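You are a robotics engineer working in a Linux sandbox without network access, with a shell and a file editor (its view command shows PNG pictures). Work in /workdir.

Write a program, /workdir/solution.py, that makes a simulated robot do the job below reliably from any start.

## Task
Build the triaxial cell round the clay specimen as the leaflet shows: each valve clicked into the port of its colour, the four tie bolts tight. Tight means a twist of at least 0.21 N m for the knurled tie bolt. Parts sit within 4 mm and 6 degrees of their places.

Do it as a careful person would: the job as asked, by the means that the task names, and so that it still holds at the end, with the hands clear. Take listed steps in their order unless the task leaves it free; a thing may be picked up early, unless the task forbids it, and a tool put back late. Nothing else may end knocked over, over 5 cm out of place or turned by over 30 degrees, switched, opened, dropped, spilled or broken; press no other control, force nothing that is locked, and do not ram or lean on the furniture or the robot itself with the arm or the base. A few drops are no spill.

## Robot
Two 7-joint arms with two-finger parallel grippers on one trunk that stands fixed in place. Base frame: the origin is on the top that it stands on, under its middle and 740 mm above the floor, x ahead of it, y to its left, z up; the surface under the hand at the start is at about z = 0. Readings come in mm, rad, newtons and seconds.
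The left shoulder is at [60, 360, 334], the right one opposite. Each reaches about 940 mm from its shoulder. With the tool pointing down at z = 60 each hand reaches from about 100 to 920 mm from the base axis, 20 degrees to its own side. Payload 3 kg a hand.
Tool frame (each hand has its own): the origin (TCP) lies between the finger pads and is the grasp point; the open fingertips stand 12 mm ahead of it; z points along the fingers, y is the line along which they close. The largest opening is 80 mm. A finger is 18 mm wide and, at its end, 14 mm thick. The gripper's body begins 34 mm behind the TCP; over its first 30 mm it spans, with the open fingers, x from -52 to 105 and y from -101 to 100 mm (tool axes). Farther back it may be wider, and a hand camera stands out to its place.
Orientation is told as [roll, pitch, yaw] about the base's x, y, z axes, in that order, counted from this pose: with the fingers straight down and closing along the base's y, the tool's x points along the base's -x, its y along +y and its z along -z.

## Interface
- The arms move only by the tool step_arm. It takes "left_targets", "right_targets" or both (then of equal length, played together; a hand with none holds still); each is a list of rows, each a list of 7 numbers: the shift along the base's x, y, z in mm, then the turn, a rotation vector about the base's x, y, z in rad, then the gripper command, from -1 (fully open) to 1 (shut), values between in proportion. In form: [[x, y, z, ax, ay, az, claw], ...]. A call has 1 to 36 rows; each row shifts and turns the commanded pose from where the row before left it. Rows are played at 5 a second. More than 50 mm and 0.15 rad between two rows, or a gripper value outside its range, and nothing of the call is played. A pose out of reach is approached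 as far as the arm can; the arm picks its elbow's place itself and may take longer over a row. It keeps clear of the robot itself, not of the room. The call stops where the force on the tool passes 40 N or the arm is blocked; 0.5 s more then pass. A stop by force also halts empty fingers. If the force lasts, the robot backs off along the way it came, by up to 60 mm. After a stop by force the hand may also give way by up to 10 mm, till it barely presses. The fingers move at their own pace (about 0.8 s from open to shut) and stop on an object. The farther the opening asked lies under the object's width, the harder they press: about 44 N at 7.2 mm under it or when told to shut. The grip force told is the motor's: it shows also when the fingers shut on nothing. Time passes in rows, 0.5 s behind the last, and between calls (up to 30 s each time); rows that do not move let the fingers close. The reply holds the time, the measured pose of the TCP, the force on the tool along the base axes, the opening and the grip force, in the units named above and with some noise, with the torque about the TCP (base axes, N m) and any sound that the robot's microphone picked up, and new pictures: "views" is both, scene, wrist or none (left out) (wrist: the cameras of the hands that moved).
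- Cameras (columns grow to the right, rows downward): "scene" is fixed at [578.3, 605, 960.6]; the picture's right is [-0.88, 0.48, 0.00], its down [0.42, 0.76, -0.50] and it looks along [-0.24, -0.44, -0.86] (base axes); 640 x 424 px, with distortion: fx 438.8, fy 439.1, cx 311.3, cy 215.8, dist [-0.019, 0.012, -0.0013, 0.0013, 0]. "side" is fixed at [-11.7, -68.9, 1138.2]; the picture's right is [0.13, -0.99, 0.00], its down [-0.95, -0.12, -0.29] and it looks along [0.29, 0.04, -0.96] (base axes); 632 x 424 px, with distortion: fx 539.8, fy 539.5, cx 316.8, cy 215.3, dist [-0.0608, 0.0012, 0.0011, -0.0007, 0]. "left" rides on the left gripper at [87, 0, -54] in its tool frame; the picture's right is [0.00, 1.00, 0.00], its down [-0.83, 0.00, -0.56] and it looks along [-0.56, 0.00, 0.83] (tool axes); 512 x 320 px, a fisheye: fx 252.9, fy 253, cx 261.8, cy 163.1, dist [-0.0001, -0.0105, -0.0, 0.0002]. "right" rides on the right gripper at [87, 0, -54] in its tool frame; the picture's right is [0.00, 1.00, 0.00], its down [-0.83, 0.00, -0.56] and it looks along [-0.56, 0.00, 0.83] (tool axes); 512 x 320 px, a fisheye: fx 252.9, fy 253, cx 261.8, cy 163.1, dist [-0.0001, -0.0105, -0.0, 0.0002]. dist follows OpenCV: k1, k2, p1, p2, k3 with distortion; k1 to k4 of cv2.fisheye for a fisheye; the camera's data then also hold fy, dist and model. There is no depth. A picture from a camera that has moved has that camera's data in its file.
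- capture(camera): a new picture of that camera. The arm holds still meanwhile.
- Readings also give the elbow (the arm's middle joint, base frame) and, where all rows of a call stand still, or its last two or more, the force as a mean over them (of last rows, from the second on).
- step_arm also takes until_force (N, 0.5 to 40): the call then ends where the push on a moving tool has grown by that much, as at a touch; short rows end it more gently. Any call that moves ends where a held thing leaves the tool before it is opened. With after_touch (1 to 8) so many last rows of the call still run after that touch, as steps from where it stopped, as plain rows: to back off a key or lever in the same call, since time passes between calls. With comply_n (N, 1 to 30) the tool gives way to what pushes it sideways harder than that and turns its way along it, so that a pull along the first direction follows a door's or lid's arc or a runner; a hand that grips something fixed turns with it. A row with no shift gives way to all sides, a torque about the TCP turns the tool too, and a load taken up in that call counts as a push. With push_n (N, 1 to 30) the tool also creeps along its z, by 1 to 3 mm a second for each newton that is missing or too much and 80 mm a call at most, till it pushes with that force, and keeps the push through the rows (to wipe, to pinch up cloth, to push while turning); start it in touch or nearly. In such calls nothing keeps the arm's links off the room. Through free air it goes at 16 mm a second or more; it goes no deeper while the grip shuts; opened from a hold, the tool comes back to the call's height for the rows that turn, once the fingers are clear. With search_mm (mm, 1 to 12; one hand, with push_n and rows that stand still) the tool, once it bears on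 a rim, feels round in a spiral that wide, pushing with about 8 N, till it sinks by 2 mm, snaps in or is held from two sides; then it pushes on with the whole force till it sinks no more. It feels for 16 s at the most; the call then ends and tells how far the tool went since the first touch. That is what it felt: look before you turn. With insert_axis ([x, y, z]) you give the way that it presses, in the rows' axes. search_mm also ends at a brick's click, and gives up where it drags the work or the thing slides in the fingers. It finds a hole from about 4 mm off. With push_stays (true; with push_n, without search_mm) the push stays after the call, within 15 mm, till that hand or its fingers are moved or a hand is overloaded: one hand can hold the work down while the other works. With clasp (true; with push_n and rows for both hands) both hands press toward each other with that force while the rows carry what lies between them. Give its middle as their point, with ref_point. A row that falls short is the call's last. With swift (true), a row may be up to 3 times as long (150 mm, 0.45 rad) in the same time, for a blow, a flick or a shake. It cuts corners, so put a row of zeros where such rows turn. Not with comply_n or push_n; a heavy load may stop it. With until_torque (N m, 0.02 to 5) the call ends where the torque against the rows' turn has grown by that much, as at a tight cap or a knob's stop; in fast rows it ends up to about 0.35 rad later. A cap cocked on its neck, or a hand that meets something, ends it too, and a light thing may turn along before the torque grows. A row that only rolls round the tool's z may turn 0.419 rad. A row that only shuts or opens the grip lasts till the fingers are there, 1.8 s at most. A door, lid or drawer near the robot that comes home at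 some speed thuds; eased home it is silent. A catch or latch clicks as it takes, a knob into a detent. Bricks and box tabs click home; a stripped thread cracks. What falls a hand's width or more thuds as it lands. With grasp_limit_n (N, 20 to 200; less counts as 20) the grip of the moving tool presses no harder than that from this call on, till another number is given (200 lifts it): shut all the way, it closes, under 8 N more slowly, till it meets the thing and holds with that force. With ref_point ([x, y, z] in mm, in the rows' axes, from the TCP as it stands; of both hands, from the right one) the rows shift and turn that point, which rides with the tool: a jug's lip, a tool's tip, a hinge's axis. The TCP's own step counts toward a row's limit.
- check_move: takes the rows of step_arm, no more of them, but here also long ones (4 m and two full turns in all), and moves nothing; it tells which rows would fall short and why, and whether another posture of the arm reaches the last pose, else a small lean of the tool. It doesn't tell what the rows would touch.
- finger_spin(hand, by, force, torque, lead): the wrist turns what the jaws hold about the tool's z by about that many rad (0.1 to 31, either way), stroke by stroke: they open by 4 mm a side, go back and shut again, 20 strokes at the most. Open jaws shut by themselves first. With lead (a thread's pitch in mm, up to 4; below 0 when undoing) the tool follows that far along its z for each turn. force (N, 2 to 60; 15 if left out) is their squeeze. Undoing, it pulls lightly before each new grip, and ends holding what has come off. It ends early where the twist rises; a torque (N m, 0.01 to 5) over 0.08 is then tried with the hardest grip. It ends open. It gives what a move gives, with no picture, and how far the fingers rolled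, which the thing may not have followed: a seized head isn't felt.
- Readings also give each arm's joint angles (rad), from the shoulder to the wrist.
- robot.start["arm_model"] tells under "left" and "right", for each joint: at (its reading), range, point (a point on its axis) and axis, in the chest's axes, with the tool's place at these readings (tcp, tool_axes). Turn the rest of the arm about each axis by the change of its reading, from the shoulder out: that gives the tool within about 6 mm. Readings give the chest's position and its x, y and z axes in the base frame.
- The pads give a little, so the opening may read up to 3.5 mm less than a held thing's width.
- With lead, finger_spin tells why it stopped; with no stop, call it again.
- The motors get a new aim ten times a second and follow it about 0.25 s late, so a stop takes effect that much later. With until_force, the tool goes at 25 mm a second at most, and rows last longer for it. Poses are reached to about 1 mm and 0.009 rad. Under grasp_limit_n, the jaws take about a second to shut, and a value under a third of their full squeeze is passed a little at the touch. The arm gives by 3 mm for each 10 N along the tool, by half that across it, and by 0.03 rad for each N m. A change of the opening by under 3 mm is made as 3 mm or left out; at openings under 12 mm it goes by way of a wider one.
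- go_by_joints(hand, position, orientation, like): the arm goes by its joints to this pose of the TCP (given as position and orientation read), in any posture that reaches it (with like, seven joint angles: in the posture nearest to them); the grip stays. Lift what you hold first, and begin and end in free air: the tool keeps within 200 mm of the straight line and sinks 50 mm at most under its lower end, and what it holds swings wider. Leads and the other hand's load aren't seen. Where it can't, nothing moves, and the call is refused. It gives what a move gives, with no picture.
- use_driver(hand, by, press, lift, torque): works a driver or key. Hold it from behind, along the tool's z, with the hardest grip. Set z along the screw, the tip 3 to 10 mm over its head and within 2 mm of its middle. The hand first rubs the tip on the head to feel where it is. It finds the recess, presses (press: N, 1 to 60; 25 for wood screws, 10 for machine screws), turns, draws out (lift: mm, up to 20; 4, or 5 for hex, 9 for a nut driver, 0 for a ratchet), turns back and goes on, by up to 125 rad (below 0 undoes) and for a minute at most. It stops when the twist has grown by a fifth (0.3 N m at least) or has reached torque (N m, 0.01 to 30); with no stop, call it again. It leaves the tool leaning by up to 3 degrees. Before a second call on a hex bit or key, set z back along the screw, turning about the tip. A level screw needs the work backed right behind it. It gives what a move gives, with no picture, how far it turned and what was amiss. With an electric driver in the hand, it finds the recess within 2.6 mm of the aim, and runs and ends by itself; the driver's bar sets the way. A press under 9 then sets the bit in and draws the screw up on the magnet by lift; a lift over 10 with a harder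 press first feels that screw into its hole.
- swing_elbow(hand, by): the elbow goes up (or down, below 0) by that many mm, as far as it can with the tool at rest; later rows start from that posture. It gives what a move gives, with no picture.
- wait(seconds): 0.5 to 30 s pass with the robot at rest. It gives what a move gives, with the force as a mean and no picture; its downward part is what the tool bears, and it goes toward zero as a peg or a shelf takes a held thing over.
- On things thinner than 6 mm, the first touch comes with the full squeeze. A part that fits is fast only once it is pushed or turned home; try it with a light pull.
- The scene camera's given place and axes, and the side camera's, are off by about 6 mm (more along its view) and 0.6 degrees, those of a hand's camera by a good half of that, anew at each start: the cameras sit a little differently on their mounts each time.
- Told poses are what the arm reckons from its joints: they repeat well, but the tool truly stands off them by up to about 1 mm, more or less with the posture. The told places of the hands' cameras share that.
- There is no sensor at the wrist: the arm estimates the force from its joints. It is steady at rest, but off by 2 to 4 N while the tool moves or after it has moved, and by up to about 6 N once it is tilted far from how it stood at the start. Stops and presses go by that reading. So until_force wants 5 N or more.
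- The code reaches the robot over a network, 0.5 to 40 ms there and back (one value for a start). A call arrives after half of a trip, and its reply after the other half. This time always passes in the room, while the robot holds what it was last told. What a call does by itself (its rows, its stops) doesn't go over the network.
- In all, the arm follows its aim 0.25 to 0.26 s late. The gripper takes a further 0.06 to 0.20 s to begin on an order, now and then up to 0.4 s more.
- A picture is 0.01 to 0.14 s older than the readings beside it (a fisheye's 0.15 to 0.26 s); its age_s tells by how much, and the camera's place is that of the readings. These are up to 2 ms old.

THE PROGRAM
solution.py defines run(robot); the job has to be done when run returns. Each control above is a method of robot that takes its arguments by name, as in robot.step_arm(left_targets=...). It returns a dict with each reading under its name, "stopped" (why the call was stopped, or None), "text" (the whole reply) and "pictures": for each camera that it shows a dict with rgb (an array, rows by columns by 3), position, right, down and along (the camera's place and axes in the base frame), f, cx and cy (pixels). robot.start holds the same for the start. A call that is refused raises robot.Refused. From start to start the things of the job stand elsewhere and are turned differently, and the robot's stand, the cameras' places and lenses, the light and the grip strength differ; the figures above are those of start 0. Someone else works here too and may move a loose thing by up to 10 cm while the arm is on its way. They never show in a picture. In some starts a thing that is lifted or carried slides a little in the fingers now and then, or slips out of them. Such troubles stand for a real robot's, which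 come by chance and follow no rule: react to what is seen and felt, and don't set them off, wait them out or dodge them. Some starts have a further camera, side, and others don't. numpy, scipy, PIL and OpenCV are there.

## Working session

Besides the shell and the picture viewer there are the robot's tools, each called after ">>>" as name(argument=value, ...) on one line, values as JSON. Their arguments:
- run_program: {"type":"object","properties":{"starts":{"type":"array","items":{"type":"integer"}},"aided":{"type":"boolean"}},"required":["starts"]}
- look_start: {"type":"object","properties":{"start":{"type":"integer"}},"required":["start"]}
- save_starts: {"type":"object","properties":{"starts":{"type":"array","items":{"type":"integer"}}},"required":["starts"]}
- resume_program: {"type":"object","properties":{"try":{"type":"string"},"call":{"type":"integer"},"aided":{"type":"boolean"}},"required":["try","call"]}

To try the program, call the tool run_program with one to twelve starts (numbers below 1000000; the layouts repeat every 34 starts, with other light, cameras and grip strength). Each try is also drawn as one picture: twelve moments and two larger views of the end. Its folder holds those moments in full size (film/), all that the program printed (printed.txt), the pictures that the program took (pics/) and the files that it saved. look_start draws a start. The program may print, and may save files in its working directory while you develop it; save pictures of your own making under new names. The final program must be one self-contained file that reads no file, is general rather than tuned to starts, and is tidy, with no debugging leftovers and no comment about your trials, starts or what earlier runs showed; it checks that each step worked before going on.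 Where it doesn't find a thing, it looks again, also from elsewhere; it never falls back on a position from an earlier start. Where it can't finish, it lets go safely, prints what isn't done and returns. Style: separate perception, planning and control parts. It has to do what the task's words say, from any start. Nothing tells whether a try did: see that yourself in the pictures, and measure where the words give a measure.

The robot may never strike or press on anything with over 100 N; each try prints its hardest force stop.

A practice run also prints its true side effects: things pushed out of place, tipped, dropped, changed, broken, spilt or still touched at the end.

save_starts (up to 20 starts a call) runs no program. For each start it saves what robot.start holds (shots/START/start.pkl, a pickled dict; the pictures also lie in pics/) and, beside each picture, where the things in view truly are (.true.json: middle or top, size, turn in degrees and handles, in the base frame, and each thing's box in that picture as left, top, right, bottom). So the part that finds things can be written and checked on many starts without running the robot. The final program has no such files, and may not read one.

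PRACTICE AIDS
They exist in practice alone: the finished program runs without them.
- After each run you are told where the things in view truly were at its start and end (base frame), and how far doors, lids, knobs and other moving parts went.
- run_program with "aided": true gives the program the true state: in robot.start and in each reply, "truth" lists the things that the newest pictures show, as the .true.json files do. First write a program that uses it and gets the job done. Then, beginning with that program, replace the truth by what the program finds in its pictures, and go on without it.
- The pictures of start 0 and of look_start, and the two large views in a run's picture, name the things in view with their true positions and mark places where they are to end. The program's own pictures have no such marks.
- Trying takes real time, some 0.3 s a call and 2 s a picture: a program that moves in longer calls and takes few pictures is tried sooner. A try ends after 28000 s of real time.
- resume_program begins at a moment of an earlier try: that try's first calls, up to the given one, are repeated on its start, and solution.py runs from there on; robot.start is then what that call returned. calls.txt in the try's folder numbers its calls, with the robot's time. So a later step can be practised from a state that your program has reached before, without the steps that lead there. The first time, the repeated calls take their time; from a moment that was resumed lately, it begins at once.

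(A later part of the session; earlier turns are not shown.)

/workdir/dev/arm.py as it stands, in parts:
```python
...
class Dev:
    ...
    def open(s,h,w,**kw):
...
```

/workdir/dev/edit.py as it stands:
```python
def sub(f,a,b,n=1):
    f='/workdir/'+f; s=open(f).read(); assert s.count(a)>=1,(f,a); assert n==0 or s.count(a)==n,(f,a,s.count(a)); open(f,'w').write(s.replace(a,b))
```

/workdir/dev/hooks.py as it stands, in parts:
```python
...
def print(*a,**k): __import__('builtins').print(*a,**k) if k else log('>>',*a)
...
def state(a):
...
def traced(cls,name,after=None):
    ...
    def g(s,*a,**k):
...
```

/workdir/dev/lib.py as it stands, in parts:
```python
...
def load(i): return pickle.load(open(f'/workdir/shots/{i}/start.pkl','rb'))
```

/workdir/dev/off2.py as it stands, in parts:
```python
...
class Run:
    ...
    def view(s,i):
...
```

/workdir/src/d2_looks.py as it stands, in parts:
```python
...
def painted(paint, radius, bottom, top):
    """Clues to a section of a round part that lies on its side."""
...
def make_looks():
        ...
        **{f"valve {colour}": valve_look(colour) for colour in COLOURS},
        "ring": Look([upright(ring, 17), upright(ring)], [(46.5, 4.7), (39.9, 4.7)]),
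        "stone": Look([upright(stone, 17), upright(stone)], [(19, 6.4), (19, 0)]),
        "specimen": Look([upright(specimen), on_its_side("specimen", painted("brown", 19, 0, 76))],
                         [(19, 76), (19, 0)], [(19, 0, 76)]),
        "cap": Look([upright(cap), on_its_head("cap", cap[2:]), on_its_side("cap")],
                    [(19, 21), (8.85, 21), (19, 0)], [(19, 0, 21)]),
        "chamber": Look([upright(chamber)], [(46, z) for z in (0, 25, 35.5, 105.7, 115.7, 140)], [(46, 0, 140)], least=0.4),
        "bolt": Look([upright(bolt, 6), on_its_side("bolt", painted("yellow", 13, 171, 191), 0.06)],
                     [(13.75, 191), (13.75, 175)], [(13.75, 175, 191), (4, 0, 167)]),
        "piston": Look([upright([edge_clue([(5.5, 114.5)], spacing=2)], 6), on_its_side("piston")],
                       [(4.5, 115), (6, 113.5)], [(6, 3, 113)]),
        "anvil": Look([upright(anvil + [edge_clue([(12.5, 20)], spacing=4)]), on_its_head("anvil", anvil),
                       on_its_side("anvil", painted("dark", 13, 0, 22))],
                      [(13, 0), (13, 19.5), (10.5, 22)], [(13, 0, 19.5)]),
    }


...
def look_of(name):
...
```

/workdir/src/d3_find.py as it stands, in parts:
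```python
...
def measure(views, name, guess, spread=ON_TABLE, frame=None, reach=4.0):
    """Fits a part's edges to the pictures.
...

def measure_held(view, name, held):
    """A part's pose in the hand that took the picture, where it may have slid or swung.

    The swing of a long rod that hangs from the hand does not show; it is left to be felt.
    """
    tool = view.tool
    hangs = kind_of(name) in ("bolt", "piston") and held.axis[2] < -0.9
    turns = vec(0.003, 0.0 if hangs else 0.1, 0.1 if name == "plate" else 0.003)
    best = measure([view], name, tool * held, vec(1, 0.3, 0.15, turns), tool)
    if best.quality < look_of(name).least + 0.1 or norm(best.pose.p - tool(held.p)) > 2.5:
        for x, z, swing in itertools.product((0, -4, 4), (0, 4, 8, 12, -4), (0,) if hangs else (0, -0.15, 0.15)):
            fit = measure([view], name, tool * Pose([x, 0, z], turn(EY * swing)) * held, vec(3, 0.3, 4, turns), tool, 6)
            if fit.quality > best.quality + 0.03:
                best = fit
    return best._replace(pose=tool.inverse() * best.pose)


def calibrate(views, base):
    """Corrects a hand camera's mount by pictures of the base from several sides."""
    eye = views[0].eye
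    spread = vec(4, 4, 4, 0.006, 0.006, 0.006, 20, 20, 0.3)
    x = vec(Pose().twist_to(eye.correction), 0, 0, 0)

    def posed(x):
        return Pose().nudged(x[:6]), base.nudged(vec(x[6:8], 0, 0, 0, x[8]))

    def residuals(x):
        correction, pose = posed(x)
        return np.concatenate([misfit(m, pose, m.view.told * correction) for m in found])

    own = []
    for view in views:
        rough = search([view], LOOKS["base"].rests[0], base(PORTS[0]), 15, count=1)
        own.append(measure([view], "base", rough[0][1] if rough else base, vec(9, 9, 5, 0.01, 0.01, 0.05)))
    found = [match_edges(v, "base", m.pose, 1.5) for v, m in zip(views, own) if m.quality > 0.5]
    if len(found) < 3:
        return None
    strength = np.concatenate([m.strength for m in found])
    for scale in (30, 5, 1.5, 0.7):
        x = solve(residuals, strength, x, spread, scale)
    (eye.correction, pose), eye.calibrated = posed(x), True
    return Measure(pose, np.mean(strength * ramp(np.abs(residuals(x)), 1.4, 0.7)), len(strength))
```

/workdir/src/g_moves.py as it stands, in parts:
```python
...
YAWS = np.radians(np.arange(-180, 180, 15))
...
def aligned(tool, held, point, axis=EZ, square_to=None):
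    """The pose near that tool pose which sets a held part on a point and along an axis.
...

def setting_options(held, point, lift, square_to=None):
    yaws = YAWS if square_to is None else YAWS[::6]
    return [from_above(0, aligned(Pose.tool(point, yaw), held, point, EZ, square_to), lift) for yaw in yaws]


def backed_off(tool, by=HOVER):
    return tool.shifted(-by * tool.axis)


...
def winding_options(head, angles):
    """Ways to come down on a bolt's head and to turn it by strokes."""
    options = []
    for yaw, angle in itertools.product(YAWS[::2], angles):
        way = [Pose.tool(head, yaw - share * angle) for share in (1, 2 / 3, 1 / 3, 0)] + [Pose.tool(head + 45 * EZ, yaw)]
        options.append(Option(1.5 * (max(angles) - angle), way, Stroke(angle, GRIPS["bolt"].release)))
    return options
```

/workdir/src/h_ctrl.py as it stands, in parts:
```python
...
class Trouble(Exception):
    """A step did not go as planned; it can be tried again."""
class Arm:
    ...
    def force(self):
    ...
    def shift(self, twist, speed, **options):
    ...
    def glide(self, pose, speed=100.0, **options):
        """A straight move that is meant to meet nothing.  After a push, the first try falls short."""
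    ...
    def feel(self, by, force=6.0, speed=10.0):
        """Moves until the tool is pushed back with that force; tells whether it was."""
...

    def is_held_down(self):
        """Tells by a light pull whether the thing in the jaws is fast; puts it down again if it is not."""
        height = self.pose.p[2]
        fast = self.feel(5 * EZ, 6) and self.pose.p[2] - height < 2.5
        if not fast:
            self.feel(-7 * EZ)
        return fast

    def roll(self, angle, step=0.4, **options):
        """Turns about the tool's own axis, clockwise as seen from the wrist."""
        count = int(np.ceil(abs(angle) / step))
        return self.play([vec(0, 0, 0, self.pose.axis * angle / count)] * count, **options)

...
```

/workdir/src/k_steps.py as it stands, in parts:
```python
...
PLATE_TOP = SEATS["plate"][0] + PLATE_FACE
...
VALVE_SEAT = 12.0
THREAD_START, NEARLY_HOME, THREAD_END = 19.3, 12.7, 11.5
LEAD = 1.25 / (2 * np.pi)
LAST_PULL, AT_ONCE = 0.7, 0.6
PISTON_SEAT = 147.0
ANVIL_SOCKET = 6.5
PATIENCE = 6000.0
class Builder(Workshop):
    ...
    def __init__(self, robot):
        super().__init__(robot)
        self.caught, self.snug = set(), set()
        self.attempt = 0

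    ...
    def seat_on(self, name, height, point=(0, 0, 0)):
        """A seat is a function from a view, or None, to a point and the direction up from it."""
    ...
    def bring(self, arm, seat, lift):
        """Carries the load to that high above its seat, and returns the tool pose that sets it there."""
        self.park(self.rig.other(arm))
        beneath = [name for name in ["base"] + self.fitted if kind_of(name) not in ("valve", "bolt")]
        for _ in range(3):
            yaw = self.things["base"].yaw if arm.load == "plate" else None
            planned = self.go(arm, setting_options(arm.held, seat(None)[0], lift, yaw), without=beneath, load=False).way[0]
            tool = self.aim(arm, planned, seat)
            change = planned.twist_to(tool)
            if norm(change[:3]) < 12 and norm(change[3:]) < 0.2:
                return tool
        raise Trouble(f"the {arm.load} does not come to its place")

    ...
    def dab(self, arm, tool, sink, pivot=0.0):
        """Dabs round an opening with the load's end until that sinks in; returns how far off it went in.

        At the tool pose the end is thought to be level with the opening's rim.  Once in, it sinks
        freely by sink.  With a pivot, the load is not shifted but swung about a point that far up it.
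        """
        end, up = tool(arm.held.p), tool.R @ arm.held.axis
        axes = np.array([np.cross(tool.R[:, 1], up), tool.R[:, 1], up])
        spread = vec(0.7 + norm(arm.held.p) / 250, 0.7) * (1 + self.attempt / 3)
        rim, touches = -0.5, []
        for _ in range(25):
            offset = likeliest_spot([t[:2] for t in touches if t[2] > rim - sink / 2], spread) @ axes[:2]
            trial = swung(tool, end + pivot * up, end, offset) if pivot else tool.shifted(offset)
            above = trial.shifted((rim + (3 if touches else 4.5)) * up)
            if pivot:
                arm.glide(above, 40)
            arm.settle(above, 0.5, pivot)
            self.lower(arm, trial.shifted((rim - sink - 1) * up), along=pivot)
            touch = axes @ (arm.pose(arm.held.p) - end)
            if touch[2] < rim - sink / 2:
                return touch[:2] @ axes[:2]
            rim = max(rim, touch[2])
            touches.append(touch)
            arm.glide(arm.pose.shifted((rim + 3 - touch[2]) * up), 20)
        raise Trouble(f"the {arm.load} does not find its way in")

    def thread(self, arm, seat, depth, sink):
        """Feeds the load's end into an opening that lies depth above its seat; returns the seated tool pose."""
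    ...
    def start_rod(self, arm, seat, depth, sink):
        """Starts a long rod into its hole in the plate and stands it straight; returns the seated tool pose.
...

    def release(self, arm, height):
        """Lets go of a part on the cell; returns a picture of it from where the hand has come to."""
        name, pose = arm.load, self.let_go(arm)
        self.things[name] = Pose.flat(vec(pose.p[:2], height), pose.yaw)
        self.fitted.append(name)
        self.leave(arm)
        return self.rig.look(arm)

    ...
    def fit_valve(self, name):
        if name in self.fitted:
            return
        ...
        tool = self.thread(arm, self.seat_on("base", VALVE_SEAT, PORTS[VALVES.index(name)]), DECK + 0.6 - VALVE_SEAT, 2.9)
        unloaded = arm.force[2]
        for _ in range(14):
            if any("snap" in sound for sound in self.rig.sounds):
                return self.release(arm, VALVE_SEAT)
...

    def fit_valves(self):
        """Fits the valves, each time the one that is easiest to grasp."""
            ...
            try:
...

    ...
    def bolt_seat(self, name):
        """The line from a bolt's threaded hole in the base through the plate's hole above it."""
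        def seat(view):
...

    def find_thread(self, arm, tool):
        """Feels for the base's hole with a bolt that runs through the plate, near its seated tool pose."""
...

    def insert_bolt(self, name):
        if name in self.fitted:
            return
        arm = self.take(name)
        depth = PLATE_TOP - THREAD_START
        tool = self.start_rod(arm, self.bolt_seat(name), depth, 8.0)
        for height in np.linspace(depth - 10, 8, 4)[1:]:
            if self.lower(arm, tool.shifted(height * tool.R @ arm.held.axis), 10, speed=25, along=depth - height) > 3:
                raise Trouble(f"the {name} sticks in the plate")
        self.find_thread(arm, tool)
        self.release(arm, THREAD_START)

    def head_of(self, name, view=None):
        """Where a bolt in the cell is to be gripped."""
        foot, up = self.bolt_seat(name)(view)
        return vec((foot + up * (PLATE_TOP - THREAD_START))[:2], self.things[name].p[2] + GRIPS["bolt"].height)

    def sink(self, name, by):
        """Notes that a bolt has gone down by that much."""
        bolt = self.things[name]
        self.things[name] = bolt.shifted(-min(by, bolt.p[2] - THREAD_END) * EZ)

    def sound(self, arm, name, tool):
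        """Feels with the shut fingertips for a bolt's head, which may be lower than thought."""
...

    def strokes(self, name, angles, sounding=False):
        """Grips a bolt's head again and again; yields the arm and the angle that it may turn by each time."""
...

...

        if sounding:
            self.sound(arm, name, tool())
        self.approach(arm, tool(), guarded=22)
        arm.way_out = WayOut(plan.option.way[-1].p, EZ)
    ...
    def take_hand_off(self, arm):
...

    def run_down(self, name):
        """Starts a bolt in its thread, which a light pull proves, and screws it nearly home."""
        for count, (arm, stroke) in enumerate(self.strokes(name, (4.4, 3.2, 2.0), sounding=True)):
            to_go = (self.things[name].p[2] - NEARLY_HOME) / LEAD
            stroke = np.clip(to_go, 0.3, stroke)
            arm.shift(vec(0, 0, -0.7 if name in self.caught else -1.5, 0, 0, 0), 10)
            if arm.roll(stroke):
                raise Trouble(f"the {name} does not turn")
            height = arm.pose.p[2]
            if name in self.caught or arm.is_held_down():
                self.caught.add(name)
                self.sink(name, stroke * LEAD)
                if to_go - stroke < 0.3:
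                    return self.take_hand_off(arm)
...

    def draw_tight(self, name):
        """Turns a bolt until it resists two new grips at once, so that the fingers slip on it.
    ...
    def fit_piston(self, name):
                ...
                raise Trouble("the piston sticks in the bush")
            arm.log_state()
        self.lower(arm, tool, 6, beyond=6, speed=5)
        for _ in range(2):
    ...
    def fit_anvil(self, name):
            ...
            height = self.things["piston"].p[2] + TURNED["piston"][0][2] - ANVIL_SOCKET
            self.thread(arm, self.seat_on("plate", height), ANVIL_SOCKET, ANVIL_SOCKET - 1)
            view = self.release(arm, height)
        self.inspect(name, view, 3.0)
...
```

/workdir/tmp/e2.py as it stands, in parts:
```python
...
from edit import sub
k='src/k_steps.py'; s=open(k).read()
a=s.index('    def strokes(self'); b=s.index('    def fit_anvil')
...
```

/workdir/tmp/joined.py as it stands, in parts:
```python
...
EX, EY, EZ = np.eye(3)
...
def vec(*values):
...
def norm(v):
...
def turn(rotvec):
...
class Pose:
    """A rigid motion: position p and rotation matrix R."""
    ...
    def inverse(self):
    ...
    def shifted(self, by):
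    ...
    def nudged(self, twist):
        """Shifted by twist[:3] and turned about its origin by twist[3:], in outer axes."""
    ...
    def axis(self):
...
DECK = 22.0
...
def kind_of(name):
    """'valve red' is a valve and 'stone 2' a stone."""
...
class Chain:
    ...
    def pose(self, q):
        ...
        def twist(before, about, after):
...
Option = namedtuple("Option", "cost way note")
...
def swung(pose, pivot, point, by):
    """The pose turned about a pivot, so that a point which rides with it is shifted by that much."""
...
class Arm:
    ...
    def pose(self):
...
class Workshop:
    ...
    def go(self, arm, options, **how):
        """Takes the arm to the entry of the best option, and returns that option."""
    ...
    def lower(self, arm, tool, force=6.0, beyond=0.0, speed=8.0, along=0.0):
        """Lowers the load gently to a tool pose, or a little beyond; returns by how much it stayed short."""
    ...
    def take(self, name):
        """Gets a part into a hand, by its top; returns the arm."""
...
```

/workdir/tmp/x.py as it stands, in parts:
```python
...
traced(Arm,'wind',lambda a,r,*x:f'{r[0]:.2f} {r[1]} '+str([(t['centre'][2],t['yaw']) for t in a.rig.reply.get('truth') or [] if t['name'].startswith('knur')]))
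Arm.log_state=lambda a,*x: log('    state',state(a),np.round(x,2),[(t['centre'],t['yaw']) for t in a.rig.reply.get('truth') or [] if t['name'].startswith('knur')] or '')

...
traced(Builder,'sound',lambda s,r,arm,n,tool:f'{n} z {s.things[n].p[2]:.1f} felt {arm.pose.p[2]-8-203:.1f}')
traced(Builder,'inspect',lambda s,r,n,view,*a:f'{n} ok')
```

```bash
cd /workdir; sed -n '423,700p' runs/031_start14/log.txt | grep -v "best_for\|until_force\|grasp_limit" | cut -c1-170 | awk '/lower short/{printf "%s ", $0 ~ /end \[/ ? substr($0, index($0,"end [")+4) : ""; next} {print}' | cut -c1-900 | head -70; python3 - <<'E'
import pickle,glob
S=pickle.load(open(glob.glob('/workdir/runs/031_start14')[0]+'/shots.pkl','rb'))
for i in (98,100,102,104,106,107,108,109,110,111):
    if i<len(S): print(i,S[i]['tag'],[(t['name'][:9],t['centre'],t['yaw'],t['tilt']) for t in S[i]['truth'] if t['name'] in('cell base','top plate','knurled tie bolt','clear chamber')])
E
```

```text
[1032.2]    held bolt 3 #101 q0.74 n116 moved [-0.01 -0.08  0.01  0.04  0.   -0.  ] err [-87.5  10.2 194.9] tilt 0.0/0 before err [-87.5  10.2 194.9] tilt 0.1/0
[1032.2]    around plate #101 q0.91 n165 moved [0.1 0.  0. ] err [-0.1  0.3  0. ] tilt 0.0/0 yaw -0.4
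[1032.2]    measure refit base #101 q0.95 n39 moved [-0.1 -0.4  0. ] err [ 1.1 -0.6  0. ] tilt 0.0/0 yaw -0.2
[1035.7]    held bolt 3 #102 q0.79 n116 moved [-0.02  0.12 -0.   -0.02 -0.   -0.  ] err [-86.8  10.1 167.5] tilt 0.0/0 before err [-86.9  10.1 167.5] tilt 0.0/0
[1035.7]    around plate #102 q0.91 n167 moved [ 0.  -0.2  0. ] err [-0.1  0.1  0. ] tilt 0.0/0 yaw -0.4
[1035.7]    measure refit base #102 q1.00 n35 moved [-0.2 -0.4  0. ] err [ 1.1 -0.8  0. ] tilt 0.0/0 yaw -0.1
[302.  122.8 176.3] [301.9 123.9 176.4] [301.1 122.3 176.2] [302.  124.6 176.3] [301.7 120.6 176.2] [300.8 124.2 176.2] [302.5 126.  176. ] [300.9 121.3 176.3] [303.3 124.3 176.1] [299.8 122.4 176.2] [302.7 122.3 176.4] [300.3 120.3 176.3] [301.4 125.8 176.2] [302.7 127.2 176.5] [300.5 123.5 176.3] [300.4 118.6 169.4] [1102.8]    dab in at [-1.19 -4.57 -0.01]
[302.  123.5 121.3] [302.4 123.2  74.8] [302.5 122.   28.2] [301.7 124.   21.8] [301.6 123.2  18. ] [1119.8]    dab in at [-0.25 -0.3  -0.  ]
[1120.6]     step_arm {} L p=[303.2, 128.4, 203.9] F=[0.0, 1.3, -0.4] Tz=-0.01 w=38.0 g=0.0 @ 1 (left hand): the force on the tool passed its limit at 40 N (the readings 
[1124.7] == insert_bolt bolt 4
[1130.7]    around bolt 4 #104 q0.88 n103 moved [0.4 0.  0. ] err [ 0.7  0.  -0.5] tilt 0.0/0
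[1145.5]    held bolt 4 #105 q0.94 n122 moved [-1.85  0.45 -0.04 -0.09 -0.    0.03] err [-0.4 -1.3 -0.1] tilt 0.1/0 before err [ 0.3  0.3 -0.7] tilt 0.1/0
[1145.5]    around plate #105 q0.84 n133 moved [-0.1  0.7  0. ] err [ 0.8 -0.2  0. ] tilt 0.0/0 yaw 0.1
[1145.5]    measure refit base #105 q0.86 n76 moved [ 0.2 -0.3  0. ] err [ 0.4 -0.1  0. ] tilt 0.0/0 yaw 0.2
[1148.2]    held bolt 4 #106 q0.92 n122 moved [-0.19 -0.02  0.01  0.01  0.   -0.  ] err [-0.8 -1.5  0.4] tilt 0.2/0 before err [-0.7 -1.4  0.4] tilt 0.2/0
[1148.2]    around plate #106 q0.85 n135 moved [0.2 0.1 0. ] err [ 1.  -0.1  0. ] tilt 0.0/0 yaw -0.2
[1148.2]    measure refit base #106 q0.95 n106 moved [-0.1 -0.4  0. ] err [ 0.4 -0.4  0. ] tilt 0.0/0 yaw 0.2
[399.8 199.8 169.7] [1151.4]    dab in at [-0.3  -0.27 -0.  ]
[399.5 200.4 121.6] [400.9 200.9  74.7] [399.9 201.5  27.6] [400.4 200.2  19.4] [1161.1]    dab in at [ 0.29  0.02 -0.  ]
[1166.7] == run_down bolt 1
[1184.3]    around plate #108 q0.71 n171 moved [ 0.  -0.1  0. ] err [ 0.  -0.2  0. ] tilt 0.0/0 yaw -0.4
[1184.3]    measure refit base #108 q0.93 n131 moved [-0.2 -0.4  0. ] err [ 0.3 -0.7  0. ] tilt 0.0/0 yaw -0.4
[1191.8]    sound bolt 1 z 19.3 felt 19.7
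[1200.3]    is_held_down True
[1265.5] == run_down bolt 2
[1277.4]    around plate #109 q0.82 n211 moved [0.4 0.3 0. ] err [0.4 0.1 0. ] tilt 0.0/0 yaw 0.3
[1277.4]    measure refit base #109 q0.70 n89 moved [0.1 0.6 0. ] err [0.8 0.2 0. ] tilt 0.0/0 yaw -0.3
[1284.6]    sound bolt 2 z 19.3 felt 19.6
[1294.0]    is_held_down True
[1362.0] == run_down bolt 3
[1377.0]    around plate #110 q0.80 n217 moved [-0. -0.  0.] err [0.4 0.1 0. ] tilt 0.0/0 yaw -0.0
[1377.0]    measure refit base #110 q0.00 n0 moved [0. 0. 0.] err [ 0.7 -0.5  0. ] tilt 0.0/0 yaw -0.0
[1386.3]     sound moves bolt 3 -3.9
[1386.3]    sound bolt 3 z 23.2 felt 22.9
[1396.9]    is_held_down False
[1408.4]    is_held_down False
[1419.2]    is_held_down False
[1430.7]    is_held_down False
[301.3 122.6  22.1] [303.1 121.7  21.8] [300.2 122.6  22.3] [302.1 122.3  22.1] [298.8 122.7  22.1] [301.4 121.8  22.1] [300.1 123.7  22. ] [303.3 123.   22. ] [300.4 121.8  21.8] [302.3 122.9  22.1] [304.5 121.4  21.9] [301.5 121.2  21.9] [301.2 123.5  22.1] [298.8 124.6  22.2] [303.2 119.6  21.7] [298.8 121.9  21.9] [298.4 123.5  22.1] [301.2 121.4  22. ] [303.6 121.7  21.8] [303.6 120.4  21.7] [304.1 123.4  21.9] [297.8 123.   21.9] [299.5 121.6  21.9] [302.1 121.4  22. ] [301.8 123.9  21.8] [1525.5] >> Trouble: the bolt 3 does not find its way in.
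[1525.5] == recover
[1528.6] == run_down bolt 3
[1530.2]     go_by_joints {} R p=[435.5, 10.8, 275.3] F=[-1.2, 1.3, 0.5] Tz=0.13 w=0.0 g=31.4 stopped (right hand): the force on the tool passed its limit at 71 N (the re
[1530.2] >> Trouble: the right arm was stopped on its way: stopped (right hand): the force on the tool passed its limit at 71 N (the readings are from after the stop); th
[1530.2] == recover
[1533.5] == seek bolt 3
[1566.4]    around bolt 3 #111 q0.32 n181 moved [-0. -0.  0.] err [ 1.8  0.2 -6.5] tilt 0.0/0
[1566.4]    find bolt 3 [488.79  59.25   6.  ] err [ 1.8  0.2 -6.5] tilt 0.0/0
[1566.4] == run_down bolt 3
[1566.4] >> Trouble: no hand has room to turn the bolt 3.
[1566.4] == recover
[1571.2] == run_down bolt 3
[1571.2] >> Trouble: no hand has room to turn the bolt 3.
[1571.2] >> Not done: tightening, piston, anvil
[1571.2] == recover
[1579.5] real 2069 cpu 183
98 reach_for [('cell base', [326.0, 165.0, 22.0], -97.0, 0), ('clear cha', [350.0, 162.0, 97.0], -143.0, 0), ('top plate', [351.0, 162.0, 184.0], -7.0, 0), ('knurled t', [209.0, -245.0, 102.0], -107.0, 0), ('knurled t', [389.0, 113.0, 115.0], -45.0, 0)]
100 aim [('cell base', [326.0, 165.0, 22.0], -97.0, 0), ('clear cha', [350.0, 162.0, 97.0], -143.0, 0), ('top plate', [351.0, 162.0, 184.0], -7.0, 0), ('knurled t', [209.0, -245.0, 102.0], -106.0, 0), ('knurled t', [389.0, 113.0, 115.0], -45.0, 0)]
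102 aim [('cell base', [326.0, 165.0, 22.0], -97.0, 0), ('clear cha', [350.0, 162.0, 97.0], -143.0, 0), ('top plate', [351.0, 161.0, 184.0], -7.0, 0), ('knurled t', [209.0, -245.0, 102.0], -106.0, 0), ('knurled t', [389.0, 113.0, 115.0], -45.0, 0)]
104 reach_for [('cell base', [327.0, 165.0, 22.0], -97.0, 0), ('clear cha', [350.0, 162.0, 97.0], -143.0, 0), ('top plate', [350.0, 162.0, 184.0], -7.0, 0), ('knurled t', [209.0, -245.0, 102.0], -106.0, 0), ('knurled t', [389.0, 113.0, 115.0], -44.0, 0)]
106 aim [('cell base', [327.0, 165.0, 22.0], -97.0, 0), ('clear cha', [350.0, 162.0, 97.0], -143.0, 0), ('top plate', [350.0, 162.0, 184.0], -7.0, 0), ('knurled t', [400.0, 202.0, 282.0], -106.0, 0), ('knurled t', [389.0, 113.0, 115.0], -44.0, 0)]
107 release [('cell base', [327.0, 165.0, 22.0], -97.0, 0), ('clear cha', [351.0, 162.0, 97.0], -143.0, 0), ('top plate', [351.0, 162.0, 184.0], -7.0, 0), ('knurled t', [400.0, 200.0, 115.0], -107.0, 0), ('knurled t', [389.0, 113.0, 115.0], -45.0, 0)]
108 strokes [('cell base', [327.0, 165.0, 22.0], -97.0, 0), ('clear cha', [351.0, 162.0, 97.0], -143.0, 0), ('top plate', [351.0, 162.0, 184.0], -7.0, 0), ('knurled t', [400.0, 200.0, 115.0], -107.0, 0), ('knurled t', [389.0, 113.0, 115.0], -45.0, 0)]
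109 strokes [('cell base', [327.0, 165.0, 22.0], -97.0, 0), ('clear cha', [351.0, 162.0, 97.0], -143.0, 0), ('top plate', [351.0, 162.0, 184.0], -7.0, 0), ('knurled t', [400.0, 200.0, 115.0], -107.0, 0), ('knurled t', [389.0, 113.0, 115.0], -45.0, 0)]
110 strokes [('cell base', [327.0, 165.0, 22.0], -97.0, 0), ('clear cha', [351.0, 162.0, 97.0], -143.0, 0), ('top plate', [351.0, 162.0, 184.0], -7.0, 0), ('knurled t', [400.0, 200.0, 115.0], -107.0, 0), ('knurled t', [389.0, 113.0, 108.0], -149.0, 0)]
111 view_from [('cell base', [409.0, 37.0, 22.0], -42.0, 0), ('clear cha', [425.0, 55.0, 97.0], -88.0, 0), ('top plate', [425.0, 54.0, 184.0], 48.0, 0), ('knurled t', [421.0, 117.0, 115.0], -50.0, 0), ('knurled t', [487.0, 59.0, 108.0], -91.0, 0)]
```

```bash
cd /workdir/dev; cp -r ../src ../tmp/src_031; cat > /tmp/e1.py <<'E'
import sys; sys.path.insert(0,'/workdir/dev')
from edit import sub
sub('src/d2_looks.py',"[(13.75, 191), (13.75, 175)], [(13.75, 175, 191), (4, 0, 167)]),","[(13.55, 191), (13.55, 177), (7.9, 168)], [(13.55, 177, 191), (3.9, 0, 167)]),")
sub('src/d2_looks.py','painted("yellow", 13, 171, 191)','painted("yellow", 13, 174, 191)')
sub('src/d3_find.py','''    The swing of a long rod that hangs from the hand does not show; it is left to be felt.
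    """
    tool = view.tool
    hangs = kind_of(name) in ("bolt", "piston") and held.axis[2] < -0.9
    turns = vec(0.003, 0.0 if hangs else 0.1, 0.1 if name == "plate" else 0.003)
    best = measure([view], name, tool * held, vec(1, 0.3, 0.15, turns), tool)
    if best.quality < look_of(name).least + 0.1 or norm(best.pose.p - tool(held.p)) > 2.5:
        for x, z, swing in itertools.product((0, -4, 4), (0, 4, 8, 12, -4), (0,) if hangs else (0, -0.15, 0.15)):
            fit = measure([view], name, tool * Pose([x, 0, z], turn(EY * swing)) * held, vec(3, 0.3, 4, turns), tool, 6)
''','''    A long rod that hangs from the hand slides downward.  Its swing does not show and is left to be felt.
    """
    tool = view.tool
    free = 0.0 if kind_of(name) in ("bolt", "piston") and held.axis[2] < -0.9 else 1.0
    turns = vec(0.003, 0.1 * free, 0.1 if name == "plate" else 0.003)
    best = measure([view], name, tool * held, vec(max(free, 0.15), 0.3, 0.15, turns), tool)
    if best.quality < look_of(name).least + 0.1 or norm(best.pose.p - tool(held.p)) > 2.5:
        for x, z, swing in itertools.product((0, -4, 4) if free else (0,), (0, 4, 8, 12, -4), (0, -0.15, 0.15) if free else (0,)):
            guess = tool * Pose([x, 0, z], turn(EY * swing)) * held
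            fit = measure([view], name, guess, vec(max(3 * free, 0.15), 0.3, 4, turns), tool, 6)
''')
E
python3 /tmp/e1.py; cat > t_held2.py <<'E'
from t_held import *
rows=[]
for s in(9,14,15,16,17,18,19,20):
    r=Run(f'031_start{s}'); seen=set()
    for i,x in enumerate(r.S):
        l=x['loads'].get(x['cam'])
        if x['tag']=='aim' and l and l[0].startswith(('bolt','piston')) and l[0] not in seen:
            seen.add(l[0]); v=r.view(i); held=v.loads[v.hand][1]
            f=measure_held(v,l[0],held); g=measure([v],l[0],v.tool*held,vec(1,0.3,0.15,0.003,0,0.003),v.tool); h=measure([v],l[0],v.tool*held,vec(3,0.3,4,0.003,0,0.003),v.tool)
            out=[]
            for dz in(1.5,3,6):
                ff=measure_held(v,l[0],held.shifted(-dz*EZ)); out.append(round(ff.pose.p[2]-held.p[2],1))
            print(s,i,l[0],f'{f.quality:.2f}',(f.pose.p-held.p),f'| {g.quality:.2f}',(v.tool.inverse()*g.pose).p[0].round(2)-held.p[0].round(2),f'| {h.quality:.2f}',((v.tool.inverse()*h.pose).p-held.p)[[0,2]],np.array(out))
        if x['tag']=='reach_for' and False: pass
    del r
E
python3 t_held2.py | sed 's/0000*[0-9]* / /; s/9999*[0-9]* / /'
```

```text
9 110 bolt 1 0.66 [-0.07 -0.86 -0.08] | 0.74 -0.84 | 0.76 [-3.95  2.08] [-1.4 -1.1 -1. ]
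9 114 bolt 2 0.78 [-0.04 -0.05 -0.05] | 0.82 -0.44 | 0.79 [ 0.25 -0.63] [-1.6 -3.  -6. ]
9 122 bolt 3 0.77 [0.02 0.48 0.05] | 0.76 0.14 | 0.78 [ 1.19 -1.14] [-1.5 -3.  -6. ]
9 126 bolt 4 0.86 [-0.02 -0.21 -0.01] | 0.86 -0.3 | 0.88 [ 0.58 -0.95] [-1.5 -3.  -6. ]
9 142 piston 0.89 [ 0.   -0.04 -0.01] | 0.88 -0.15 | 0.89 [ 0.16 -0.44] [-1.5 -3.  -6. ]
14 91 bolt 1 0.86 [-0.   -0.76  0.01] | 0.85 0.16 | 0.86 [ 0.39 -0.08] [-1.5 -3.  -6. ]
14 95 bolt 2 0.66 [-0.08  0.21 -0.09] | 0.73 -0.88 | 0.72 [-0.82 -0.23] [-0.7 -0.7 -0.7]
14 99 bolt 3 0.67 [-0.   -0.95 -0.58] | 0.69 -0.71 | 0.68 [-0.14 -0.51] [-0.6 -0.6 -0.6]
14 105 bolt 4 0.85 [0.   0.48 0.01] | 0.86 -0.28 | 0.92 [-1.35 -0.34] [-1.4 -3.  -6. ]
15 93 bolt 1 0.84 [-0.02 -0.19 -0.02] | 0.85 -0.14 | 0.85 [-0.15 -0.02] [-1.5 -3.  -6. ]
15 97 bolt 2 0.71 [ 0.03 -0.96  0.09] | 0.79 0.90 | 0.79 [ 1.43 -0.21] [-1.5 -3.  -6. ]
15 101 bolt 3 0.83 [0.01 0.62 0.03] | 0.83 0.08 | 0.86 [ 0.33 -1.14] [-1.4 -3.  -6. ]
15 105 bolt 4 0.77 [-0.08 -0.56 -0.1 ] | 0.79 -0.76 | 0.80 [-2.06  0.76] [-1.5 -3.  -6. ]
15 121 piston 0.88 [-0.03 -0.11 -0.04] | 0.91 -0.74 | 0.94 [-0.82 -0.51] [-1.5 -3.  -6. ]
16 87 bolt 1 0.75 [-0.02 -0.5  -0.06] | 0.78 0.96 | 0.80 [ 2.32 -1.08] [-1.5 -3.  -6. ]
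16 91 bolt 2 0.79 [-0.03  0.3  -0.04] | 0.79 -0.22 | 0.83 [ 0.46 -0.59] [-1.5 -3.  -6. ]
16 95 bolt 3 0.69 [-0.02  0.2  -0.04] | 0.75 -0.9 | 0.76 [-1.96  0.55] [-0.4 -4.8 -6. ]
16 99 bolt 4 0.89 [ 0.02 -0.02  0.  ] | 0.88 0.1 | 0.95 [ 1.43 -1.09] [-1.6 -3.  -6. ]
16 119 piston 0.89 [-0.03  0.03 -0.04] | 0.87 -0.39 | 0.87 [-0.4  -0.06] [-1.5 -3.  -6. ]
17 89 bolt 1 0.79 [-0.05 -0.17 -0.06] | 0.89 -0.96 | 0.91 [-0.08 -0.77] [-1.4 -2.9 -6. ]
17 93 bolt 2 0.70 [-0.05  0.49 -0.09] | 0.74 -0.82 | 0.75 [-1.52  0.34] [-0.5 -3.  -6. ]
17 97 bolt 3 0.77 [-0.03 -0.6  -0.04] | 0.82 -0.67 | 0.84 [-2.17  0.87] [-1.5 -3.  -6. ]
17 101 bolt 4 0.78 [0.02 0.51 0.05] | 0.82 0.63 | 0.86 [-1.86  1.74] [-1.5 -3.  -6. ]
18 97 bolt 1 0.87 [-0.05 -0.54 -0.08] | 0.91 -0.74 | 0.92 [-2.62  0.96] [-1.5 -3.  -6. ]
18 101 bolt 2 0.73 [-0.03 -0.44 -0.06] | 0.74 -0.74 | 0.76 [-0.6   0.04] [-0.5 -3.  -6.1]
19 93 bolt 1 0.89 [-0.02 -0.21 -0.  ] | 0.89 -0.41 | 0.88 [-1.68  0.79] [-1.5 -3.  -6. ]
19 97 bolt 2 0.85 [-0.03 -0.12 -0.01] | 0.85 -0.63 | 0.86 [-2.19  1.11] [-1.5 -3.  -6. ]
19 101 bolt 3 0.81 [-0.02 -0.09 -0.01] | 0.82 -0.33 | 0.82 [-1.63  0.8 ] [-1.5 -3.  -6. ]
19 105 bolt 4 0.76 [0.01 0.8  0.  ] | 0.76 0.03 | 0.77 [ 0.44 -0.23] [-1.5 -3.  -6. ]
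19 121 piston 0.89 [ 0.01 -0.06 -0.01] | 0.89 0.12 | 0.90 [ 0.93 -0.45] [-1.5 -3.  -6. ]
20 93 bolt 1 0.87 [ 0.03 -0.5   0.07] | 0.90 0.65 | 0.92 [ 1.58 -0.32] [-1.5 -3.  -6. ]
20 101 bolt 2 0.74 [-0.06 -0.32 -0.08] | 0.75 -0.5 | 0.79 [-2.02  0.84] [-1.5 -3.  -6. ]
20 109 bolt 3 0.81 [-0.01 -0.61  0.  ] | 0.91 1.51 | 0.93 [1.72 0.04] [-1.5 -3.  -6. ]
20 113 bolt 4 0.70 [-0.02  0.06 -0.01] | 0.72 -0.38 | 0.72 [-2.88  1.59] [-1.5 -0.1 -7.7]
20 129 piston 0.83 [ 0.02 -0.14  0.04] | 0.84 0.56 | 0.85 [0.17 0.32] [-1.5 -3.  -6. ]
```

```bash
cd /workdir/dev; cat > /tmp/e1.py <<'E'
import sys; sys.path.insert(0,'/workdir/dev')
from edit import sub
s=open('/workdir/src/d3_find.py').read()
a=s.index('def measure_held'); b=s.index('def calibrate')
new='''def measure_held(view, name, held):
    """A part's pose in the hand that took the picture, where it may have slid or swung."""
    tool = view.tool
    if kind_of(name) in ("bolt", "piston") and held.axis[2] < -0.9:
        # A rod that hangs slides only downward.  Its swing does not show and is left to be felt.
        turns, aside = vec(0.003, 0, 0.003), 0.15
        best = measure([view], name, tool * held, vec(aside, 0.3, 0.15, turns), tool)
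        slips = [(0, z, 0) for z in range(-3, 13, 3)]
    else:
        turns, aside = vec(0.003, 0.1, 0.1 if name == "plate" else 0.003), 3
        best = measure([view], name, tool * held, vec(1, 0.3, 0.15, turns), tool)
        doubtful = best.quality < look_of(name).least + 0.1 or norm(best.pose.p - tool(held.p)) > 2.5
        slips = itertools.product((0, -4, 4), (0, 4, 8, 12, -4), (0, -0.15, 0.15)) if doubtful else ()
    for x, z, swing in slips:
        fit = measure([view], name, tool * Pose([x, 0, z], turn(EY * swing)) * held, vec(aside, 0.3, 4, turns), tool, 6)
        if fit.quality > best.quality + 0.03:
            best = fit
    return best._replace(pose=tool.inverse() * best.pose)


'''
open('/workdir/src/d3_find.py','w').write(s[:a]+new+s[b:])
E
python3 /tmp/e1.py; sed -i 's/for dz in(1.5,3,6)/for dz in(1.5,3,6,10)/; s/ff=measure_held(v,l\[0\],held.shifted(-dz\*EZ))/ff=measure_held(v,l[0],held.shifted(-dz*EZ))/' t_held2.py; python3 t_held2.py | sed 's/0000*[0-9]* / /; s/9999*[0-9]* / /' | sed 's/| .*| [0-9.]* \[[^]]*\]//'
```

```text
9 110 bolt 1 0.72 [-0.01 -0.87 -1.13]  [-1.  -1.1 -1.1 -1.1]
9 114 bolt 2 0.78 [-0.04 -0.05 -0.05]  [ -0.5  -0.5  -0.5 -14.1]
9 122 bolt 3 0.77 [0.02 0.48 0.05]  [  0.2  -0.8  -9.2 -13.8]
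9 126 bolt 4 0.86 [-0.02 -0.21 -0.01]  [-0.7 -0.7 -8.5 -0.3]
9 142 piston 0.89 [ 0.   -0.04 -0.01]  [-0.4 -3.  -0.4 -3.1]
14 91 bolt 1 0.86 [-0.   -0.76  0.01]  [0. 0. 0. 0.]
14 95 bolt 2 0.71 [-0.01  0.2  -0.69]  [ -0.7  -0.7  -0.7 -14.2]
14 99 bolt 3 0.67 [ 0.   -0.95 -0.6 ]  [ -0.6  -0.6  -0.6 -14.4]
14 105 bolt 4 0.91 [-0.01  0.48 -1.19]  [-1.4 -1.2 -1.2 -1.1]
15 93 bolt 1 0.84 [-0.02 -0.19 -0.02]  [-0.2 -0.2 -0.2 -0.1]
15 97 bolt 2 0.75 [ 0.   -0.95  0.86]  [  0.3   0.9   0.9 -12.9]
15 101 bolt 3 0.88 [-0.01  0.63 -1.2 ]  [ -1.4  -1.2  -1.2 -13.7]
15 105 bolt 4 0.77 [-0.08 -0.56 -0.1 ]  [-0.4 -0.4 -0.4 -0.4]
15 121 piston 0.94 [-0.01 -0.12 -0.88]  [ -0.9  -0.9  -0.9 -12.5]
16 87 bolt 1 0.78 [ 0.01 -0.5   0.74]  [0.7 0.7 0.7 0.7]
16 91 bolt 2 0.79 [-0.03  0.3  -0.04]  [ -0.2  -0.6  -0.6 -14. ]
16 95 bolt 3 0.72 [-0.01  0.19 -0.36]  [-0.4 -4.8 -9.6 -0.4]
16 99 bolt 4 0.89 [ 0.02 -0.02  0.  ]  [ -0.   -0.   -0.  -14.1]
16 119 piston 0.89 [-0.03  0.03 -0.04]  [ -0.3  -6.8  -6.8 -12.8]
17 89 bolt 1 0.90 [-0.   -0.17 -0.81]  [-0.8 -0.8 -0.8 -0.8]
17 93 bolt 2 0.77 [-0.01  0.49 -0.57]  [-0.5 -0.6 -0.6 -0.6]
17 97 bolt 3 0.77 [-0.03 -0.6  -0.04]  [ -0.5  -0.5  -0.5 -13.3]
17 101 bolt 4 0.84 [-0.02  0.49  0.68]  [0.7 0.7 0.7 0.7]
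18 97 bolt 1 0.87 [-0.05 -0.54 -0.08]  [ -5.2  -5.7  -6.  -12.9]
18 101 bolt 2 0.76 [-0.01 -0.44 -0.5 ]  [ -0.5  -6.4  -0.5 -12.8]
19 93 bolt 1 0.89 [-0.02 -0.21 -0.  ]  [ -0.2  -0.2  -0.2 -12.6]
19 97 bolt 2 0.85 [-0.03 -0.12 -0.01]  [ -0.5  -6.2  -0.5 -14.4]
19 101 bolt 3 0.81 [-0.02 -0.09 -0.01]  [ -0.1  -0.1  -0.1 -14.5]
19 105 bolt 4 0.76 [0.01 0.8  0.  ]  [-0. -0. -0.  0.]
19 121 piston 0.89 [ 0.01 -0.06 -0.01]  [-0.1 -0.  -0.  -0.1]
20 93 bolt 1 0.87 [ 0.03 -0.5   0.07]  [ -1.5   0.3   0.3 -13. ]
20 101 bolt 2 0.74 [-0.06 -0.32 -0.08]  [ -0.3  -7.5  -8.5 -12.8]
20 109 bolt 3 0.85 [ 0.   -0.63  0.7 ]  [  0.6   0.7   0.7 -12.5]
20 113 bolt 4 0.70 [-0.02  0.06 -0.01]  [-0.2 -7.7 -0.2 -0.2]
20 129 piston 0.83 [ 0.02 -0.14  0.04]  [-3.  -3.  -8.4 -7.3]
```

```bash
cd /workdir/dev; python3 - <<'E'
import sys; sys.path.insert(0,'/workdir/dev')
from edit import sub
sub('src/d3_find.py',"slips = [(0, z, 0) for z in range(-3, 13, 3)]","slips = [(0, z, 0) for z in range(0, 13, 3)]")
sub('src/d3_find.py',"""        if fit.quality > best.quality + 0.03:
            best = fit
    return best._replace""","""        if fit.quality > best.quality + 0.03 and fit.seen > 0.95 * best.seen:
            best = fit
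    return best._replace""")
E
python3 t_held2.py | sed 's/0000*[0-9]* / /; s/9999*[0-9]* / /' | sed 's/| .*| [0-9.]* \[[^]]*\]//'
```

```text
9 110 bolt 1 0.75 [-0.   -0.88 -1.  ]  [-1.  -1.1 -1.1 -1.1]
9 114 bolt 2 0.78 [-0.04 -0.05 -0.05]  [-0.5 -0.5 -0.5 -8.5]
9 122 bolt 3 0.77 [0.02 0.48 0.05]  [ 0.2 -0.8 -0.8  0.1]
9 126 bolt 4 0.86 [-0.02 -0.21 -0.01]  [-0.7 -0.7 -0.7 -0.3]
9 142 piston 0.89 [ 0.   -0.04 -0.01]  [-0.4 -3.  -0.4 -7.2]
14 91 bolt 1 0.86 [-0.   -0.76  0.01]  [0. 0. 0. 0.]
14 95 bolt 2 0.72 [-0.01  0.19 -0.69]  [-0.7 -0.7 -0.7 -0.7]
14 99 bolt 3 0.67 [-0.   -0.95 -0.58]  [-0.6 -0.6 -0.6 -0.6]
14 105 bolt 4 0.91 [-0.01  0.48 -1.12]  [-1.4 -1.2 -1.2 -1.1]
15 93 bolt 1 0.84 [-0.02 -0.19 -0.02]  [-0.2 -0.2 -0.2 -0.1]
15 97 bolt 2 0.75 [ 0.   -0.95  0.86]  [0.3 0.9 0.9 0.4]
15 101 bolt 3 0.87 [-0.01  0.63 -1.17]  [-1.4 -1.2 -1.2 -1.2]
15 105 bolt 4 0.77 [-0.08 -0.56 -0.1 ]  [-0.4 -0.4 -0.4 -0.4]
15 121 piston 0.94 [-0.01 -0.12 -0.88]  [-0.9 -0.9 -7.  -0.9]
16 87 bolt 1 0.78 [ 0.01 -0.5   0.74]  [0.7 0.7 0.7 0.7]
16 91 bolt 2 0.79 [-0.03  0.3  -0.04]  [-0.2 -0.6 -0.6 -0.1]
16 95 bolt 3 0.72 [-0.01  0.19 -0.36]  [-0.4 -4.8 -4.8 -0.4]
16 99 bolt 4 0.89 [ 0.02 -0.02  0.  ]  [-0. -0. -0. -0.]
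16 119 piston 0.89 [-0.03  0.03 -0.04]  [-0.3 -0.2 -6.8 -0.3]
17 89 bolt 1 0.90 [-0.   -0.17 -0.81]  [-0.8 -0.8 -0.8 -0.8]
17 93 bolt 2 0.76 [-0.01  0.5  -0.52]  [-0.5 -0.6 -0.6 -0.6]
17 97 bolt 3 0.77 [-0.03 -0.6  -0.04]  [-0.5 -0.5 -0.5 -0.5]
17 101 bolt 4 0.84 [-0.02  0.49  0.68]  [  0.7   0.7   0.7 -11.8]
18 97 bolt 1 0.87 [-0.05 -0.54 -0.08]  [-0.2 -0.2 -6.  -0.2]
18 101 bolt 2 0.76 [-0.01 -0.44 -0.47]  [-0.5 -0.5 -0.5 -0.5]
19 93 bolt 1 0.89 [-0.02 -0.21 -0.  ]  [-0.2 -0.2 -0.2 -0.2]
19 97 bolt 2 0.85 [-0.03 -0.12 -0.01]  [-0.5 -0.5 -0.5  1.4]
19 101 bolt 3 0.81 [-0.02 -0.09 -0.01]  [-0.1 -0.1 -0.1 -0.1]
19 105 bolt 4 0.76 [0.01 0.8  0.  ]  [-0. -0. -0.  0.]
19 121 piston 0.89 [ 0.01 -0.06 -0.01]  [-0.1 -0.  -0.  -0.1]
20 93 bolt 1 0.87 [ 0.03 -0.5   0.07]  [-1.5  0.3  0.3  0.3]
20 101 bolt 2 0.74 [-0.06 -0.32 -0.08]  [ -0.3  -0.3  -7.5 -10.1]
20 109 bolt 3 0.85 [ 0.   -0.63  0.7 ]  [  0.6   0.7   0.7 -10.7]
20 113 bolt 4 0.70 [-0.02  0.06 -0.01]  [-0.2 -0.2 -7.7 -0.2]
20 129 piston 0.83 [ 0.02 -0.14  0.04]  [ 0.4 -3.  -3.  -7.3]
```

```bash
cd /workdir/dev; cat > /tmp/e1.py <<'E'
import sys; sys.path.insert(0,'/workdir/dev')
from edit import sub
def cut(f,a,b,new=''):
    f='/workdir/'+f; s=open(f).read(); i=s.index(a); j=s.index(b,i); open(f,'w').write(s[:i]+new+s[j:])
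K='src/k_steps.py'
sub(K,"PISTON_SEAT = 147.0\nANVIL_SOCKET = 6.5","PISTON_SEAT = 148.5\nANVIL_SOCKET = 11.5")
sub(K,"LAST_PULL, AT_ONCE = 0.7, 0.6","FIRST_TURN, LAST_PULL, AT_ONCE = 1.6, 0.7, 0.6")
sub(K,"self.caught, self.snug = set(), set()","self.snug = set()")
sub(K,'''        for _ in range(3):
            yaw = self.things["base"].yaw if arm.load == "plate" else None
            planned = self.go(arm, setting_options(arm.held, seat(None)[0], lift, yaw), without=beneath, load=False).way[0]
''','''        twist = FIRST_TURN if kind_of(arm.load) == "bolt" else 0.0
        for _ in range(3):
            yaw = self.things["base"].yaw if arm.load == "plate" else None
            options = setting_options(arm.held, seat(None)[0], lift, yaw, twist)
            planned = self.go(arm, options, without=beneath, load=False).way[-2]
''')
cut('src/g_moves.py','def setting_options','def backed_off','''def screwed(tool, angle):
    """The poses that an upright tool goes through as it turns clockwise by an angle, the last one first."""
    return [tool.nudged(vec(0, 0, 0, 0, 0, -share * angle)) for share in ((1, 2 / 3, 1 / 3, 0) if angle else (0,))]


def setting_options(held, point, lift, square_to=None, twist=0.0):
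    """Ways to set a held part on a point from above, and to turn it there by twist."""
    tools = [aligned(Pose.tool(point, yaw), held, point, EZ, square_to) for yaw in (YAWS if square_to is None else YAWS[::6])]
    return [Option(0, screwed(tool, twist) + [tool.shifted(lift * EZ)], None) for tool in tools]


''')
sub('src/g_moves.py','''        way = [Pose.tool(head, yaw - share * angle) for share in (1, 2 / 3, 1 / 3, 0)] + [Pose.tool(head + 45 * EZ, yaw)]
''','''        way = screwed(Pose.tool(head, yaw), angle) + [Pose.tool(head + 45 * EZ, yaw)]
''')
sub(K,'''    def release(self, arm, height):''','''    def press(self, arm, tool, most, is_home):
        """Pushes the load down by short steps until it is home or the push has grown by most; tells which."""
        unloaded = arm.force[2]
        for _ in range(14):
            if is_home() or arm.force[2] - unloaded > most or arm.shift(vec(0.6 * (tool.p - arm.pose.p)[:2], -1.8, 0, 0, 0), 10):
                break
        return is_home()

    def release(self, arm, height):''')
cut(K,'''        unloaded = arm.force[2]
        for _ in range(14):
            if any("snap"''','''    def fit_valves''','''        if not self.press(arm, tool, 29, lambda: any("snap" in sound for sound in self.rig.sounds)):
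            raise Trouble(f"the {name} does not click")
        self.release(arm, VALVE_SEAT)

''')
cut(K,'    def find_thread','    def head_of','''    def insert_bolt(self, name):
        """Feeds a bolt through the plate and starts it in its thread, which a light pull proves."""
        if name in self.fitted:
            return
        arm = self.take(name)
        depth, lead_in = PLATE_TOP - THREAD_START, DECK - THREAD_START
        tool = self.start_rod(arm, self.bolt_seat(name), depth, 8.0)
        up = tool.R @ arm.held.axis
        for height in np.linspace(depth - 10, 8, 4)[1:]:
            if self.lower(arm, tool.shifted(height * up), 10, speed=25, along=depth - height) > 3:
                raise Trouble(f"the {name} sticks in the plate")
        try:
            self.dab(arm, tool.shifted(lead_in * up), lead_in - 0.3, PLATE_TOP - 5 - DECK)
            arm.shift(vec(-up, 0, 0, 0), 10)
            arm.roll(FIRST_TURN)
        except Trouble as trouble:
            print(f"Trouble: {trouble}.")
        if not arm.is_held_down():
            arm.glide(tool.shifted(8 * up), 20)
            raise Trouble(f"the {name} has not caught its thread")
        self.release(arm, THREAD_START - FIRST_TURN * LEAD)

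''')
cut(K,'    def sound(self','    def strokes')
sub(K,"def strokes(self, name, angles, sounding=False):","def strokes(self, name, angles):")
sub(K,'''        if sounding:
            self.sound(arm, name, tool())
''','')
cut(K,'    def run_down','    def draw_tight','''    def run_down(self, name):
        """Screws a bolt nearly home."""
        for arm, stroke in self.strokes(name, (4.4, 3.2, 2.0)):
            to_go = (self.things[name].p[2] - NEARLY_HOME) / LEAD
            stroke = np.clip(to_go, 0.3, stroke)
            arm.shift(vec(0, 0, -0.7, 0, 0, 0), 10)
            if arm.roll(stroke):
                raise Trouble(f"the {name} does not turn")
            self.sink(name, stroke * LEAD)
            if to_go - stroke < 0.3:
                return self.take_hand_off(arm)

''')
sub(K,"            arm.log_state()\n        self.lower","        self.lower")
sub(K,"                arm.log_state()\n","")
sub(K,'''            self.thread(arm, self.seat_on("plate", height), ANVIL_SOCKET, ANVIL_SOCKET - 1)
''','''            tool = self.thread(arm, self.seat_on("plate", height), ANVIL_SOCKET, 5.5)
            self.press(arm, tool, 12, lambda: arm.pose.p[2] < tool.p[2] + 1.8)
            if arm.pose.p[2] > tool.p[2] + 3:
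                raise Trouble("the anvil does not go down on the piston")
''')
cut('src/h_ctrl.py','    def is_held_down','    def roll','''    def is_held_down(self):
        """Tells by light pulls whether the thing in the jaws is fast; if it is not, it ends a little higher."""
        top = self.pose.p[2] + 8
        for _ in range(3):
            height = self.pose.p[2]
            if not self.feel((top + 3 - height) * EZ):
                return False
            if self.pose.p[2] - height < 2.5:
                break
        return True

''')
E
python3 /tmp/e1.py; cd ..; python3 - <<'E'
s=open('/workdir/tmp/x.py').read()
i=s.index('Arm.log_state'); j=s.index("traced(Builder,'inspect'")
s=s[:i]+"traced(Builder,'press',lambda s,r,arm,tool,*a:f'{r} {state(arm)} short {arm.pose.p[2]-tool.p[2]:.1f}')\n"+s[j:]
open('/workdir/tmp/x.py','w').write(s)
E
grep -n "insert_bolt bolt 1" runs/031_start1[457]/log.txt
```

```text
runs/031_start14/log.txt:302:[ 817.4] == insert_bolt bolt 1
runs/031_start15/log.txt:316:[ 835.2] == insert_bolt bolt 1
runs/031_start17/log.txt:286:[ 779.8] == insert_bolt bolt 1
```

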